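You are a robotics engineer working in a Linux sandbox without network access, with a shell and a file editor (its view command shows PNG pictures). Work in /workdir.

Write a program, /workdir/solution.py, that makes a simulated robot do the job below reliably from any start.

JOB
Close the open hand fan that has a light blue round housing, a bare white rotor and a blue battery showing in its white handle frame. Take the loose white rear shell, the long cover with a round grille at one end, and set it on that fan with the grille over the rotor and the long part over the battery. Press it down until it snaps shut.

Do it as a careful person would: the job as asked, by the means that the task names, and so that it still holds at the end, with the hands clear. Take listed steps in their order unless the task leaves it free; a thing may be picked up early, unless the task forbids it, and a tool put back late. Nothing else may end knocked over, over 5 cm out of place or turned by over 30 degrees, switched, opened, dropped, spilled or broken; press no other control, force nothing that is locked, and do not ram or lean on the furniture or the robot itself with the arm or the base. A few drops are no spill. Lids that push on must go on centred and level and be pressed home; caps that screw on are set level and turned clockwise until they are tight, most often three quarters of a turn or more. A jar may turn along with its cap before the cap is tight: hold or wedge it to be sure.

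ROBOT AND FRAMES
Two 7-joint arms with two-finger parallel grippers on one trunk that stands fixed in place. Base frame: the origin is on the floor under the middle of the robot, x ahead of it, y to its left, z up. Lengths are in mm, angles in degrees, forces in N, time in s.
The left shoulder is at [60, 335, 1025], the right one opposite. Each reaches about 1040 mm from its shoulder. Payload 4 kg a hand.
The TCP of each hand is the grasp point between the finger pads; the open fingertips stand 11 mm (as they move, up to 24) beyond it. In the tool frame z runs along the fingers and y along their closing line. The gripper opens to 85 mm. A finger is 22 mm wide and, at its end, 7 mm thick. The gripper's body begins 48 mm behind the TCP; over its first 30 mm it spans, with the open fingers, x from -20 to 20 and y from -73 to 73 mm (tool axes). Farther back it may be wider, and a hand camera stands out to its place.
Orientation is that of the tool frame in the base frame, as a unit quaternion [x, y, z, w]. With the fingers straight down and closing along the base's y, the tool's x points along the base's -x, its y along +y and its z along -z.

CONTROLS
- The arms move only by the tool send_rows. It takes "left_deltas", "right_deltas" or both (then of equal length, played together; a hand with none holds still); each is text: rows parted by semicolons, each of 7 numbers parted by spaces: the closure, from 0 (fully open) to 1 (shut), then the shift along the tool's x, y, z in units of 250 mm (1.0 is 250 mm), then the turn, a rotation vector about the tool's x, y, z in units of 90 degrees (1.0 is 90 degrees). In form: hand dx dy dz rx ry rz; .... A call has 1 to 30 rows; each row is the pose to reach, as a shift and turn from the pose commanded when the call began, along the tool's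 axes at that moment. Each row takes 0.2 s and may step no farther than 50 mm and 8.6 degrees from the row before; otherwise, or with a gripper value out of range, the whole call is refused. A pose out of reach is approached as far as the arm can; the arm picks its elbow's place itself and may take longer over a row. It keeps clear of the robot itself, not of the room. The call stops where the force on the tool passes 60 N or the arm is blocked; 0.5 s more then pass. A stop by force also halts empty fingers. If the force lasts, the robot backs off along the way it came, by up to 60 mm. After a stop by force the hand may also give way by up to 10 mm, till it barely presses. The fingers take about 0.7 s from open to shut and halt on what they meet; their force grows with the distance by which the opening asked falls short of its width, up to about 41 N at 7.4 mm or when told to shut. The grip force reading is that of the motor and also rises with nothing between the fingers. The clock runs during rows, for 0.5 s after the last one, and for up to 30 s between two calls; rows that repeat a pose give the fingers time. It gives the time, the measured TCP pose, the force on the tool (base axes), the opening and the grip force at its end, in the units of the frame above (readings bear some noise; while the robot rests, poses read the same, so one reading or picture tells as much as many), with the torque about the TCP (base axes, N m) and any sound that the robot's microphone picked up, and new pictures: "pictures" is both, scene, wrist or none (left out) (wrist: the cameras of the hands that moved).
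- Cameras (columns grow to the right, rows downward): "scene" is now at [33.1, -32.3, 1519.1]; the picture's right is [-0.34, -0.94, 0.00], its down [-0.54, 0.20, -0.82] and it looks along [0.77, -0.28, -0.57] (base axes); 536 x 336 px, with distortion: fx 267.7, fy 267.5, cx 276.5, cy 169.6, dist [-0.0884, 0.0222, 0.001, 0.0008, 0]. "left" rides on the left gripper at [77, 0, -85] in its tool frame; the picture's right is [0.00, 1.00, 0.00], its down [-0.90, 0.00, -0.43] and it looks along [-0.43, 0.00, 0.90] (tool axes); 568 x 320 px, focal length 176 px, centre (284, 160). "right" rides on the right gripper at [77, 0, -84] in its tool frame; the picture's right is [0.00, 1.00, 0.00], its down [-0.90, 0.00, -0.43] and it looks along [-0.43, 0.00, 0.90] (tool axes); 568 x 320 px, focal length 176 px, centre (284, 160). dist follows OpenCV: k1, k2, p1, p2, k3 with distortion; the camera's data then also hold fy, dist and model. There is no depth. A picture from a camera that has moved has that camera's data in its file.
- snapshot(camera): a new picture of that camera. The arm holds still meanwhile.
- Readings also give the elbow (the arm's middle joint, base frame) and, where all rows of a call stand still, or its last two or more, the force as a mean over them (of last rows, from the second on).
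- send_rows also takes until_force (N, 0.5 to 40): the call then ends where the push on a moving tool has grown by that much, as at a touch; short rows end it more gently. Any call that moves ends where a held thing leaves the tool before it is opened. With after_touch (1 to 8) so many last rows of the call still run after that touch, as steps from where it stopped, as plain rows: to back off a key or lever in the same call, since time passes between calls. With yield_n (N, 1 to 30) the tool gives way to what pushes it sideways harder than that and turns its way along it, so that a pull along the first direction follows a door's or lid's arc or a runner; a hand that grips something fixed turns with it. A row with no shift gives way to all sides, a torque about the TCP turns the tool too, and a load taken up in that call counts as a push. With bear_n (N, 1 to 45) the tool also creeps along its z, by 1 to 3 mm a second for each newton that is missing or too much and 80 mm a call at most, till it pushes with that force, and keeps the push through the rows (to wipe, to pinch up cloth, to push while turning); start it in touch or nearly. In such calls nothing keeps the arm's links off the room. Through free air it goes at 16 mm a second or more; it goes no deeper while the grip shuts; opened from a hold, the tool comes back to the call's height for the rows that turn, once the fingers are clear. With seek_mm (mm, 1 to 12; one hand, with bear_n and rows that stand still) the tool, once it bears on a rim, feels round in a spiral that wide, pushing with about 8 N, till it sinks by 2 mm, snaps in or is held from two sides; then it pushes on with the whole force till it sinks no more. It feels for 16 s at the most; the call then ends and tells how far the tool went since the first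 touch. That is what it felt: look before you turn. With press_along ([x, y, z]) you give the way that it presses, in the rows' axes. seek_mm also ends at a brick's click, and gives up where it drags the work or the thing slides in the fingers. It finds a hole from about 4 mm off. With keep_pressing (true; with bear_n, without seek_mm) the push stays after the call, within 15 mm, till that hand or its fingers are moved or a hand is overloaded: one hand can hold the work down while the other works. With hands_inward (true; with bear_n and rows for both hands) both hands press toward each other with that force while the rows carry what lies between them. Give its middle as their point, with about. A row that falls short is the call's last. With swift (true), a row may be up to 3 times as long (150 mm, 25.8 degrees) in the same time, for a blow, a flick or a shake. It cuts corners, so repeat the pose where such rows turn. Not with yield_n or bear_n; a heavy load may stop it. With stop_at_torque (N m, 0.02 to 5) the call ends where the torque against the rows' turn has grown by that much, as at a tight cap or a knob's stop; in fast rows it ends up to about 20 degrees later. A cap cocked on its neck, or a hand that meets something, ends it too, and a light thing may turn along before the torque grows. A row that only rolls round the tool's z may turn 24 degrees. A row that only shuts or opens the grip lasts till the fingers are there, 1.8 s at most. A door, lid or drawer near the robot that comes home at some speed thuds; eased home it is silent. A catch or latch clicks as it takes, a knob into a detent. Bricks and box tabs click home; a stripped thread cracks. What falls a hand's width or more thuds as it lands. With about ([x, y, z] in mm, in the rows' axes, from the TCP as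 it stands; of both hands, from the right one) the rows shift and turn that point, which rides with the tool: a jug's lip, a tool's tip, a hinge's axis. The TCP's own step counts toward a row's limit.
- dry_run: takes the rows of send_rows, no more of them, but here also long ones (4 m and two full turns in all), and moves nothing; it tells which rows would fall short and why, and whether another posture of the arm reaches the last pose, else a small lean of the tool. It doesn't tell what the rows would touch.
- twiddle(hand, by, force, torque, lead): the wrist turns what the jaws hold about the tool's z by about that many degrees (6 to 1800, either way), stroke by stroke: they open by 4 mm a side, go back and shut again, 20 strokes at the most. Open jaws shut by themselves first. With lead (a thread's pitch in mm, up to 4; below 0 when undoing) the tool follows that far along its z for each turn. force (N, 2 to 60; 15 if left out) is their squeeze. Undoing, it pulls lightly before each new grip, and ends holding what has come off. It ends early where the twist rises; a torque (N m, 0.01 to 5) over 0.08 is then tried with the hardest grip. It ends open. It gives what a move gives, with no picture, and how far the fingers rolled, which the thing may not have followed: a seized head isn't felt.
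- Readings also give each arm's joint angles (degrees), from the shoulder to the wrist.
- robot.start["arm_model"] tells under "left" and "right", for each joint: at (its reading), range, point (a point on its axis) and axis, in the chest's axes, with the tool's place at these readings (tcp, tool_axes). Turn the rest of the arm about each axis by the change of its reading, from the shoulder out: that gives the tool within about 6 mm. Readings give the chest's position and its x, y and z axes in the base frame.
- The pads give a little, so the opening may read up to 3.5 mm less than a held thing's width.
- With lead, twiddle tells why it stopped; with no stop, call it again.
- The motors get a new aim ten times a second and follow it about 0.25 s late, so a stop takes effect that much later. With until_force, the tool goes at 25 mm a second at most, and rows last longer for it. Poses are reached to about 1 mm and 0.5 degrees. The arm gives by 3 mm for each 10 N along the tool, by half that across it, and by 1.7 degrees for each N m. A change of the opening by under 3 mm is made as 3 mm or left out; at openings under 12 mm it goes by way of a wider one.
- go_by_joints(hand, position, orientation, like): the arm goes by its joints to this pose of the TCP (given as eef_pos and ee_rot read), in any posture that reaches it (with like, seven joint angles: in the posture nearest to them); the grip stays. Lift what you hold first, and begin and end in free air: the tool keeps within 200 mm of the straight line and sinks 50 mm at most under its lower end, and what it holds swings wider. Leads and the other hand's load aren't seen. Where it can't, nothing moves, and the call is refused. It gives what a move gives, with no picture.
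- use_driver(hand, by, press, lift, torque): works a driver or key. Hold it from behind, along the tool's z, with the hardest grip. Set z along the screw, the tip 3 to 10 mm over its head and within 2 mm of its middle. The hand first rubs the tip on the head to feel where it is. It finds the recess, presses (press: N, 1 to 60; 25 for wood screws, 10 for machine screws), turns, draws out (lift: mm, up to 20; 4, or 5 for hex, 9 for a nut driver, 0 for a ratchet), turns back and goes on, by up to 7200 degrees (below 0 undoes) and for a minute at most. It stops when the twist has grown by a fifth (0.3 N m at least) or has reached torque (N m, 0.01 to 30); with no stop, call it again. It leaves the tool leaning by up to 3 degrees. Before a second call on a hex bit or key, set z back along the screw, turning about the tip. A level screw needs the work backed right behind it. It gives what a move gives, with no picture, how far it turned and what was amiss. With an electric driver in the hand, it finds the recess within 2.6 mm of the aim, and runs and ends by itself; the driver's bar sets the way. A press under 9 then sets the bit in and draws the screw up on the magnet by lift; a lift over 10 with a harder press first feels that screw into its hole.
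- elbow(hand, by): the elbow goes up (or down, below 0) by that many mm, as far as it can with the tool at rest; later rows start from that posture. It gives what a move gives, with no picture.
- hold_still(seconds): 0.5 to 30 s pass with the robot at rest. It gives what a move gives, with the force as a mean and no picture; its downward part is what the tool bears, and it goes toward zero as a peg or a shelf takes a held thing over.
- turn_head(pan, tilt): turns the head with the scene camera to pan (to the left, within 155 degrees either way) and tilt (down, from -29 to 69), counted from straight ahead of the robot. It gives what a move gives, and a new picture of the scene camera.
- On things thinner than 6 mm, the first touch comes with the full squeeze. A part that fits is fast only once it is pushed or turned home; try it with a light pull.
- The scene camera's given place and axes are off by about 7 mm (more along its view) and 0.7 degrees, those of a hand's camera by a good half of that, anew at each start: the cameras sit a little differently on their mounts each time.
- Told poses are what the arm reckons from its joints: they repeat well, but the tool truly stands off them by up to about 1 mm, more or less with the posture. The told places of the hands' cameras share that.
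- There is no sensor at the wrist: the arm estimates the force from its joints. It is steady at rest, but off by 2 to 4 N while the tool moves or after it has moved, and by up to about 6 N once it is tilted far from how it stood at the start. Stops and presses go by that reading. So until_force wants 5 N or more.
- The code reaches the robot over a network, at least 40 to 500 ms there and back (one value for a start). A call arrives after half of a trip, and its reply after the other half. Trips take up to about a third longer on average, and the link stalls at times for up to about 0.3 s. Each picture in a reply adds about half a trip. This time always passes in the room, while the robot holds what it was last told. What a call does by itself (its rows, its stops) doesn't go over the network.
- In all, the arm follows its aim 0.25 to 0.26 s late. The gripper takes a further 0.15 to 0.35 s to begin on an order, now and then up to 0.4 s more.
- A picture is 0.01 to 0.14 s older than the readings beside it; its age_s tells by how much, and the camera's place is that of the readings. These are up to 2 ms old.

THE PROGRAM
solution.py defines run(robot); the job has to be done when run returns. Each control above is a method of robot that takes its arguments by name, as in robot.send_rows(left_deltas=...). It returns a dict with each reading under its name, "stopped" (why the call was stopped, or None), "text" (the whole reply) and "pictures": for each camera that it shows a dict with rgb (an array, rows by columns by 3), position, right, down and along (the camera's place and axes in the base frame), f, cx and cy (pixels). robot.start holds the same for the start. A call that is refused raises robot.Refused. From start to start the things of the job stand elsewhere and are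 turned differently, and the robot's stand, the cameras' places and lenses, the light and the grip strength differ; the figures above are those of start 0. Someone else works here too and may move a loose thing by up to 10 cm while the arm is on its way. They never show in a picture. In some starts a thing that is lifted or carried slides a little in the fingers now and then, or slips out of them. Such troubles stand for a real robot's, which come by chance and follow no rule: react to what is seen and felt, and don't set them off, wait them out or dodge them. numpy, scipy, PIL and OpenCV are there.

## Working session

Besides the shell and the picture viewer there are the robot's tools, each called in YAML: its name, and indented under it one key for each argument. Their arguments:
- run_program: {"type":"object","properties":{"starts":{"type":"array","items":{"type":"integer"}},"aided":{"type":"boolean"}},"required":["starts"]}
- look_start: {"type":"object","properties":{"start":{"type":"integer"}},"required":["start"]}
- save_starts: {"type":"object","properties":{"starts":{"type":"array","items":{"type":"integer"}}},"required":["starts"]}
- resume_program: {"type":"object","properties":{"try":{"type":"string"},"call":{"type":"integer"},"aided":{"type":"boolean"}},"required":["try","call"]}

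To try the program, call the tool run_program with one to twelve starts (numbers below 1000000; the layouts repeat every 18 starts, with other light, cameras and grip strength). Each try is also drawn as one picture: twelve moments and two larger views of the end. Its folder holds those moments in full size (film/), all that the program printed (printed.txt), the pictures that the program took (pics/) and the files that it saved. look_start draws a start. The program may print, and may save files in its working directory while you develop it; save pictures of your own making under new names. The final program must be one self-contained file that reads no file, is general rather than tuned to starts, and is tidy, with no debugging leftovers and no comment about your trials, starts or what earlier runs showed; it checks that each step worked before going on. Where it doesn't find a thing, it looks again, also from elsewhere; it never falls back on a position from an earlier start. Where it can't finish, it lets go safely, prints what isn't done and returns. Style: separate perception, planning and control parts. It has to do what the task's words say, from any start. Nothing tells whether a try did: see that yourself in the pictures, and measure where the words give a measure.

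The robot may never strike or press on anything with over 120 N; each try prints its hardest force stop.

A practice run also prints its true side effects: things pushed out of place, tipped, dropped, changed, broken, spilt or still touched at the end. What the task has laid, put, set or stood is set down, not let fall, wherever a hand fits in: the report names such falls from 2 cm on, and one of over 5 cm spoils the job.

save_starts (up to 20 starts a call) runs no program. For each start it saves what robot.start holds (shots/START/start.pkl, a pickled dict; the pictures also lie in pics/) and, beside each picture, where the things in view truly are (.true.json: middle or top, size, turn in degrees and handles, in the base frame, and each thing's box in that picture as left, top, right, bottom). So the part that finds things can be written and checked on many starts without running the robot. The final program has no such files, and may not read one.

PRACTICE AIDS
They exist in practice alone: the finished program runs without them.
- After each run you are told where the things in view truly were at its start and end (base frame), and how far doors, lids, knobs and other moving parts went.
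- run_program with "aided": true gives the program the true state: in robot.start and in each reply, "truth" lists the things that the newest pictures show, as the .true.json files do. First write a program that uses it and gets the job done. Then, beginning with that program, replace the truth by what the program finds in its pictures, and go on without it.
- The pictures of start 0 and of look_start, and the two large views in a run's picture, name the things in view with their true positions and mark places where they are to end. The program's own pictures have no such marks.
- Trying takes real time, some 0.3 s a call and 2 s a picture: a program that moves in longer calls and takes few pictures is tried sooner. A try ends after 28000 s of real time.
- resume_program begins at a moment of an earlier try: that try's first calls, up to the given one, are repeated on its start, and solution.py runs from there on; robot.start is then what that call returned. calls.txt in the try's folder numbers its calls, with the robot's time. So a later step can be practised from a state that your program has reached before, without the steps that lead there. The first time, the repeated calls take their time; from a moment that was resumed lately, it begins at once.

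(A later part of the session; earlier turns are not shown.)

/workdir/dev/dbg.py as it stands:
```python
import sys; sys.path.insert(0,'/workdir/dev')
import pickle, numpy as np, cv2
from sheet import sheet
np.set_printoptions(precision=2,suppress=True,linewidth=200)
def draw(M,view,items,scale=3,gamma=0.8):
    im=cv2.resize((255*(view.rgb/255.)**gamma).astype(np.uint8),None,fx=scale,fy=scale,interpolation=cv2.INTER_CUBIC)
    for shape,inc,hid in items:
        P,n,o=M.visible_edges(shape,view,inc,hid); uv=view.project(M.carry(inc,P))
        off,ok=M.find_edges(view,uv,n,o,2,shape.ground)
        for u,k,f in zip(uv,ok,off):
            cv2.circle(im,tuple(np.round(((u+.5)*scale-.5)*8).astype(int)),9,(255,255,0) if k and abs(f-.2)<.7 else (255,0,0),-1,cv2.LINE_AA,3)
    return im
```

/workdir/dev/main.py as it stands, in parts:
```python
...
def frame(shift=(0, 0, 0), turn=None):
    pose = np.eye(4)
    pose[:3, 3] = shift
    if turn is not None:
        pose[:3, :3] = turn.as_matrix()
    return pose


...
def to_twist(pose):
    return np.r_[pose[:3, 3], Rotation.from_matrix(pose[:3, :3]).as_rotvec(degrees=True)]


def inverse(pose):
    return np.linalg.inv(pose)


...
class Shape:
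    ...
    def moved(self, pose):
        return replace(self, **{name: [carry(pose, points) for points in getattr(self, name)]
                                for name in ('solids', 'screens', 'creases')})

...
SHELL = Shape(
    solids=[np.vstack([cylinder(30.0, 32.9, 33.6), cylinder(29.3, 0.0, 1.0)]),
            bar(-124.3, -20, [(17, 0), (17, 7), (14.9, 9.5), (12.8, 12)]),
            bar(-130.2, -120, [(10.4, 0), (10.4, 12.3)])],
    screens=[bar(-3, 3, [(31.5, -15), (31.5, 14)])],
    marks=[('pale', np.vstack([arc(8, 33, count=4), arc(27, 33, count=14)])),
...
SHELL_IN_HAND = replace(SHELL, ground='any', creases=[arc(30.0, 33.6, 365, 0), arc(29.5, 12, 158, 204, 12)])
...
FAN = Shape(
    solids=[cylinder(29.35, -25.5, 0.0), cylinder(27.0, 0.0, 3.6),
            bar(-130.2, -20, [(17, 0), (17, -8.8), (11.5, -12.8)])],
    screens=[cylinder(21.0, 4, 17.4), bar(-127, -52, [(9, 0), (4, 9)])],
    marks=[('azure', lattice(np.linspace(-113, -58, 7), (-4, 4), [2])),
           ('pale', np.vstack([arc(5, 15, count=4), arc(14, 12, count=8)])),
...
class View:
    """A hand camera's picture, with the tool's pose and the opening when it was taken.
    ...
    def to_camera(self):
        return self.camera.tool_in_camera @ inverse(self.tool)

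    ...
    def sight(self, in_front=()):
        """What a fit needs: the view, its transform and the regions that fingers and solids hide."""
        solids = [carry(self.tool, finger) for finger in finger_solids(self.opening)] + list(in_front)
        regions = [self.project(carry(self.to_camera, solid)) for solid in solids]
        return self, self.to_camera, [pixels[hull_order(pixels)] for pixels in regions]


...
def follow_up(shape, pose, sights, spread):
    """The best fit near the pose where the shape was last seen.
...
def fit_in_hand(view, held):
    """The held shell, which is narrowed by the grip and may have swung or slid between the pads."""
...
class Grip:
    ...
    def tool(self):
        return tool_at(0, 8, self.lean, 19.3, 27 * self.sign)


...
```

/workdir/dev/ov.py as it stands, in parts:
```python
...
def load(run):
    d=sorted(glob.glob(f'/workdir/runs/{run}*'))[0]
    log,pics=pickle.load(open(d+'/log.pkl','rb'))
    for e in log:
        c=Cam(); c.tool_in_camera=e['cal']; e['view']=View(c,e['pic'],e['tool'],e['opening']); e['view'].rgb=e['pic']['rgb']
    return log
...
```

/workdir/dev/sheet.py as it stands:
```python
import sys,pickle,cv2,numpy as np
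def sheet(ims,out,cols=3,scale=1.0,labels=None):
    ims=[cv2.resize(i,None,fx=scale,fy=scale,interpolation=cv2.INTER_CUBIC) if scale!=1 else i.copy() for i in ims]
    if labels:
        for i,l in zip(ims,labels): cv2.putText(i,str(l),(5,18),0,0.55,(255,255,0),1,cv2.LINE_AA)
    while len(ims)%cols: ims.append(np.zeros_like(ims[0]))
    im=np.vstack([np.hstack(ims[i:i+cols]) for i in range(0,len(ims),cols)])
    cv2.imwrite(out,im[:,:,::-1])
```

View /workdir/dev/a.png

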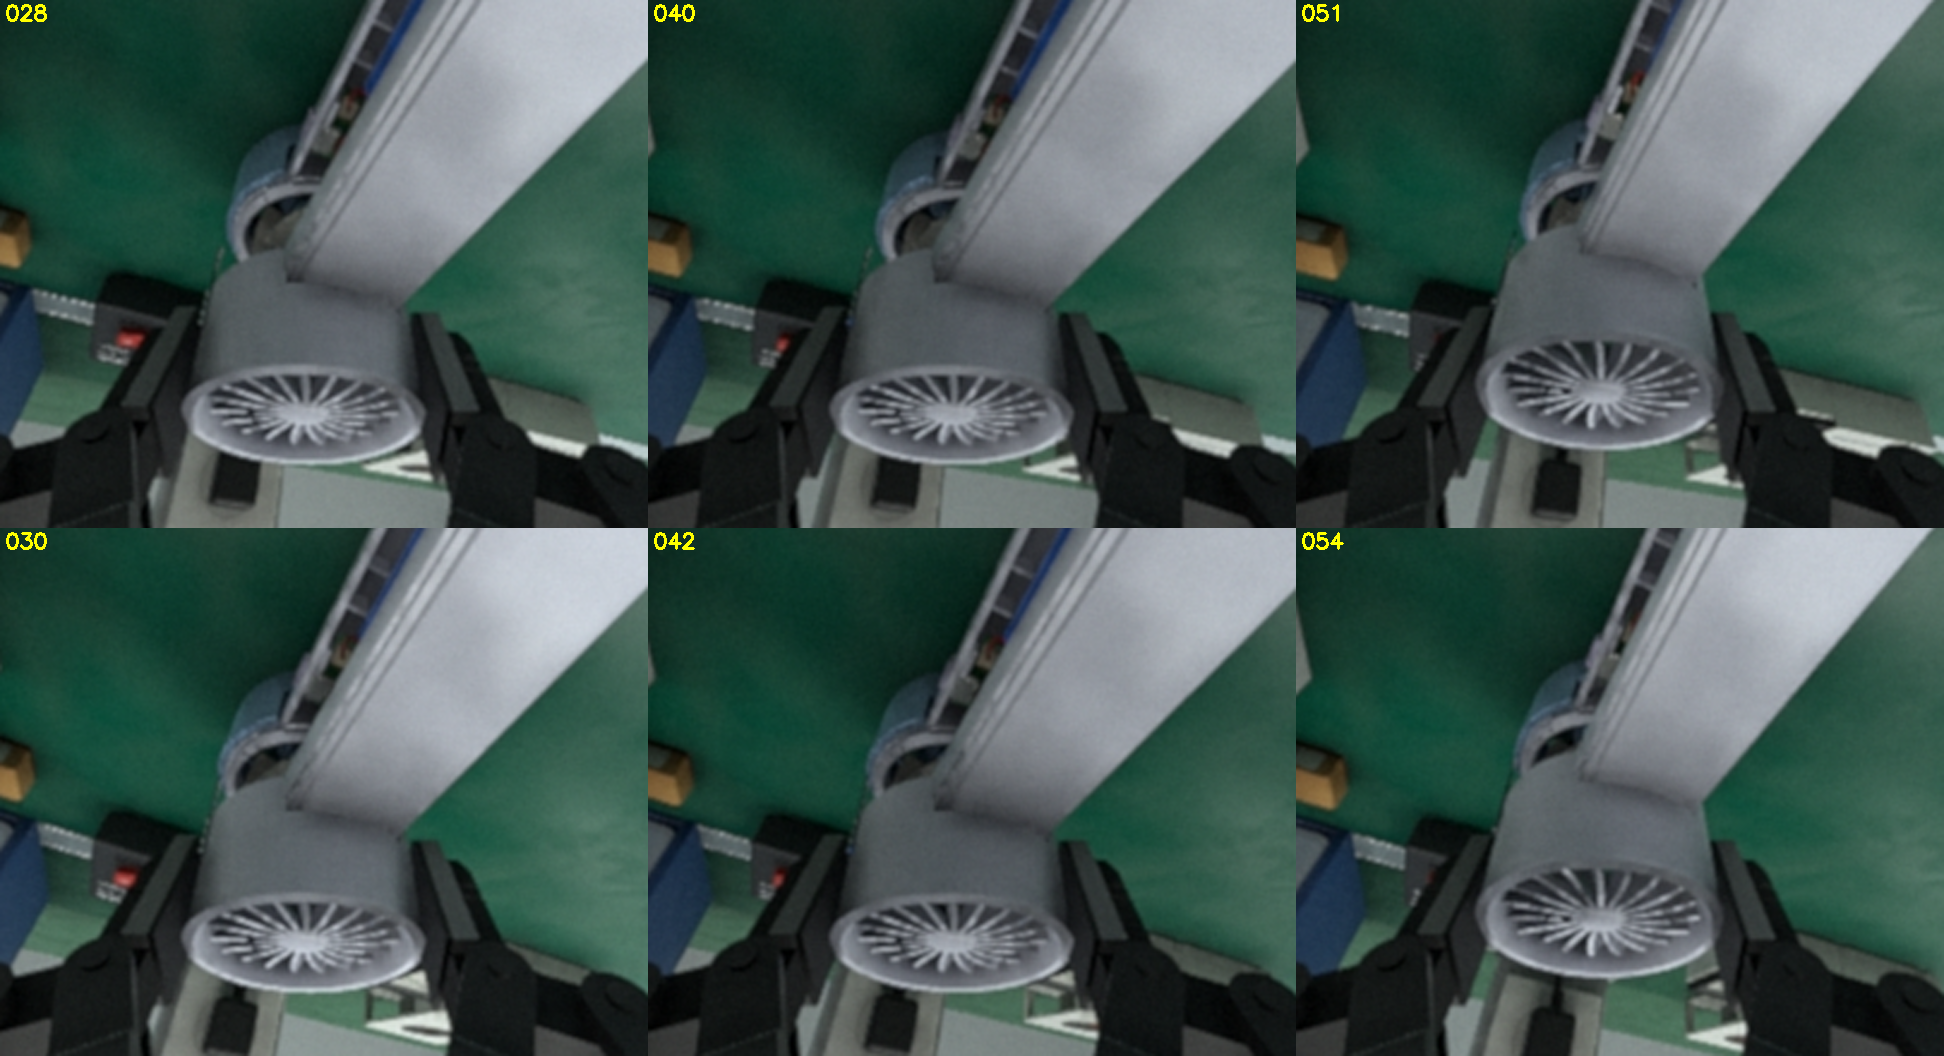

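```bash
cd /workdir/dev; cat > rp.py <<'EOF'
# replays the fits of a clean run from its saved pictures
import sys,json,glob
from dbg import *
import main as M
from main import *
np.set_printoptions(precision=1,suppress=True,linewidth=200)
d=glob.glob(f'/workdir/runs/{sys.argv[1]}*')[0]+'/pics/'; side=sys.argv[2]
log,pics=pickle.load(open(glob.glob(f'/workdir/runs/{sys.argv[3]}*')[0]+'/log.pkl','rb'))
ref=[e for e in log if e['side']==side]
def pose_of(p): return frame(p['position'],Rotation.from_matrix(np.column_stack([p['right'],p['down'],p['along']])))
told=inverse(pose_of(ref[0]['pic']))@ref[0]['tool']
class Cam: tool_in_camera=ref[-1]['cal']
def view(n,op):
    p=json.load(open(d+f'{n}_{side}.json')); p['rgb']=cv2.imread(d+f'{n}_{side}.png')[...,::-1]
    v=View(Cam,p,pose_of(p)@told,op); v.rgb=p['rgb']; return v
held=[e['held'] for e in ref if e['held'] is not None][0]; fan=[e['fan'] for e in ref if e['held'] is not None][0]
ims=[]
for n,kind in [('020',''),('023',''),('026','h0'),('028','h1'),('030',''),('034','e'),('037','h0'),('040','h1'),('042',''),('046','e'),('049','h0'),('051','h1'),('054',''),('058','e')][1:]:
    v=view(n,float(sys.argv[4])); f=fit_in_hand(v,held); ch=to_twist(inverse(v.tool@held)@f.pose); held=inverse(v.tool)@f.pose; s=''
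    if kind=='h0': sights=[]
    if kind[:1]=='h':
        sights.append(v.sight(SHELL.moved(f.pose).solids)); g=follow_up(FAN,fan,sights,(3,3,.2,.1,.1,3)); s=f'fan {to_twist(inverse(fan)@g.pose)} {g.support:.2f}'; fan=g.pose
    print(n,kind,round(f.support,2),'change',ch,'rel',to_twist(inverse(fan)@f.pose),s)
    if kind=='e': ims.append(draw(M,v,[(SHELL_IN_HAND,v.to_camera@f.pose,v.sight()[2])],2.4)[144:672,360:1008])
cv2.imwrite('a.png',np.hstack(ims)[...,::-1])
EOF
python3 rp.py 036_start101 right 037 59.5
```

```text
023  0.79 change [ 5.   2.9 -1.8  3.  -6.8  3. ] rel [-37.8 193.2  48.5   3.3  -5.8   0.6] 
026 h0 0.75 change [-0.8  0.2  0.6  1.4 -2.   0.6] rel [ 1.9  1.1 41.   1.3 -2.6  2. ] fan [-0.9 -0.3  0.  -0.   0.  -0.4] 0.88
028 h1 0.84 change [-1.3 -0.3  0.7 -0.   0.3 -0.1] rel [ 1.8  0.7 30.4  0.1 -0.1  0.3] fan [ 0.1 -0.2  0.  -0.   0.  -0.1] 0.65
030  0.87 change [-0.1  0.   0.2  0.2 -0.1 -0. ] rel [ 0.2  3.5 20.7 -4.1  0.1  0.2] 
034 e 0.66 change [ 1.1  0.4 -0.4 -0.  -0.4 -0.3] rel [ 1.7 -1.  10.1  0.1 -0.2 -0.3] 
037 h0 0.74 change [-1.5 -0.5  0.5 -0.   0.6  0.5] rel [-0.2  1.2 42.7  0.   1.   2.1] fan [-0.4 -1.2  0.  -0.   0.  -1.5] 1.00
040 h1 0.84 change [ 0.3  0.1 -0.2 -0.1 -0.  -0.1] rel [ 0.3 -0.  29.9 -0.1  0.1  0.2] fan [ 0.3 -0.   0.  -0.   0.  -0.1] 0.91
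042  0.87 change [ 0.1  0.   0.   0.1 -0.1 -0. ] rel [ 0.1  3.2 20.5 -4.1 -0.5  0.1] 
046 e 0.78 change [-0.4 -0.1  0.1  0.   0.1  0.1] rel [-0.6 -1.1 10.3  0.1  0.4  0.2] 
049 h0 0.74 change [-4.1 -2.1 -3.2  0.6 -2.   1.4] rel [-4.7 -0.9 39.8  0.8 -1.7  2.6] fan [ 0.3 -1.   0.   0.  -0.  -0.7] 0.82
051 h1 0.79 change [ 0.2  0.1 -0.1  0.1 -0.1 -0.1] rel [-0.6  0.8 30.4  0.  -0.2 -0.7] fan [-0.  -0.2  0.  -0.   0.   0.7] 0.66
054  0.82 change [-0.2 -0.1  0.1 -0.1  0.  -0. ] rel [-0.3  2.8 20.6 -4.3  0.2 -0.1] 
058 e 0.79 change [ 2.8  1.3 -1.5  0.2 -1.4 -1.4] rel [ 2.1  0.8  5.7  0.2 -1.2 -1.1] 
```

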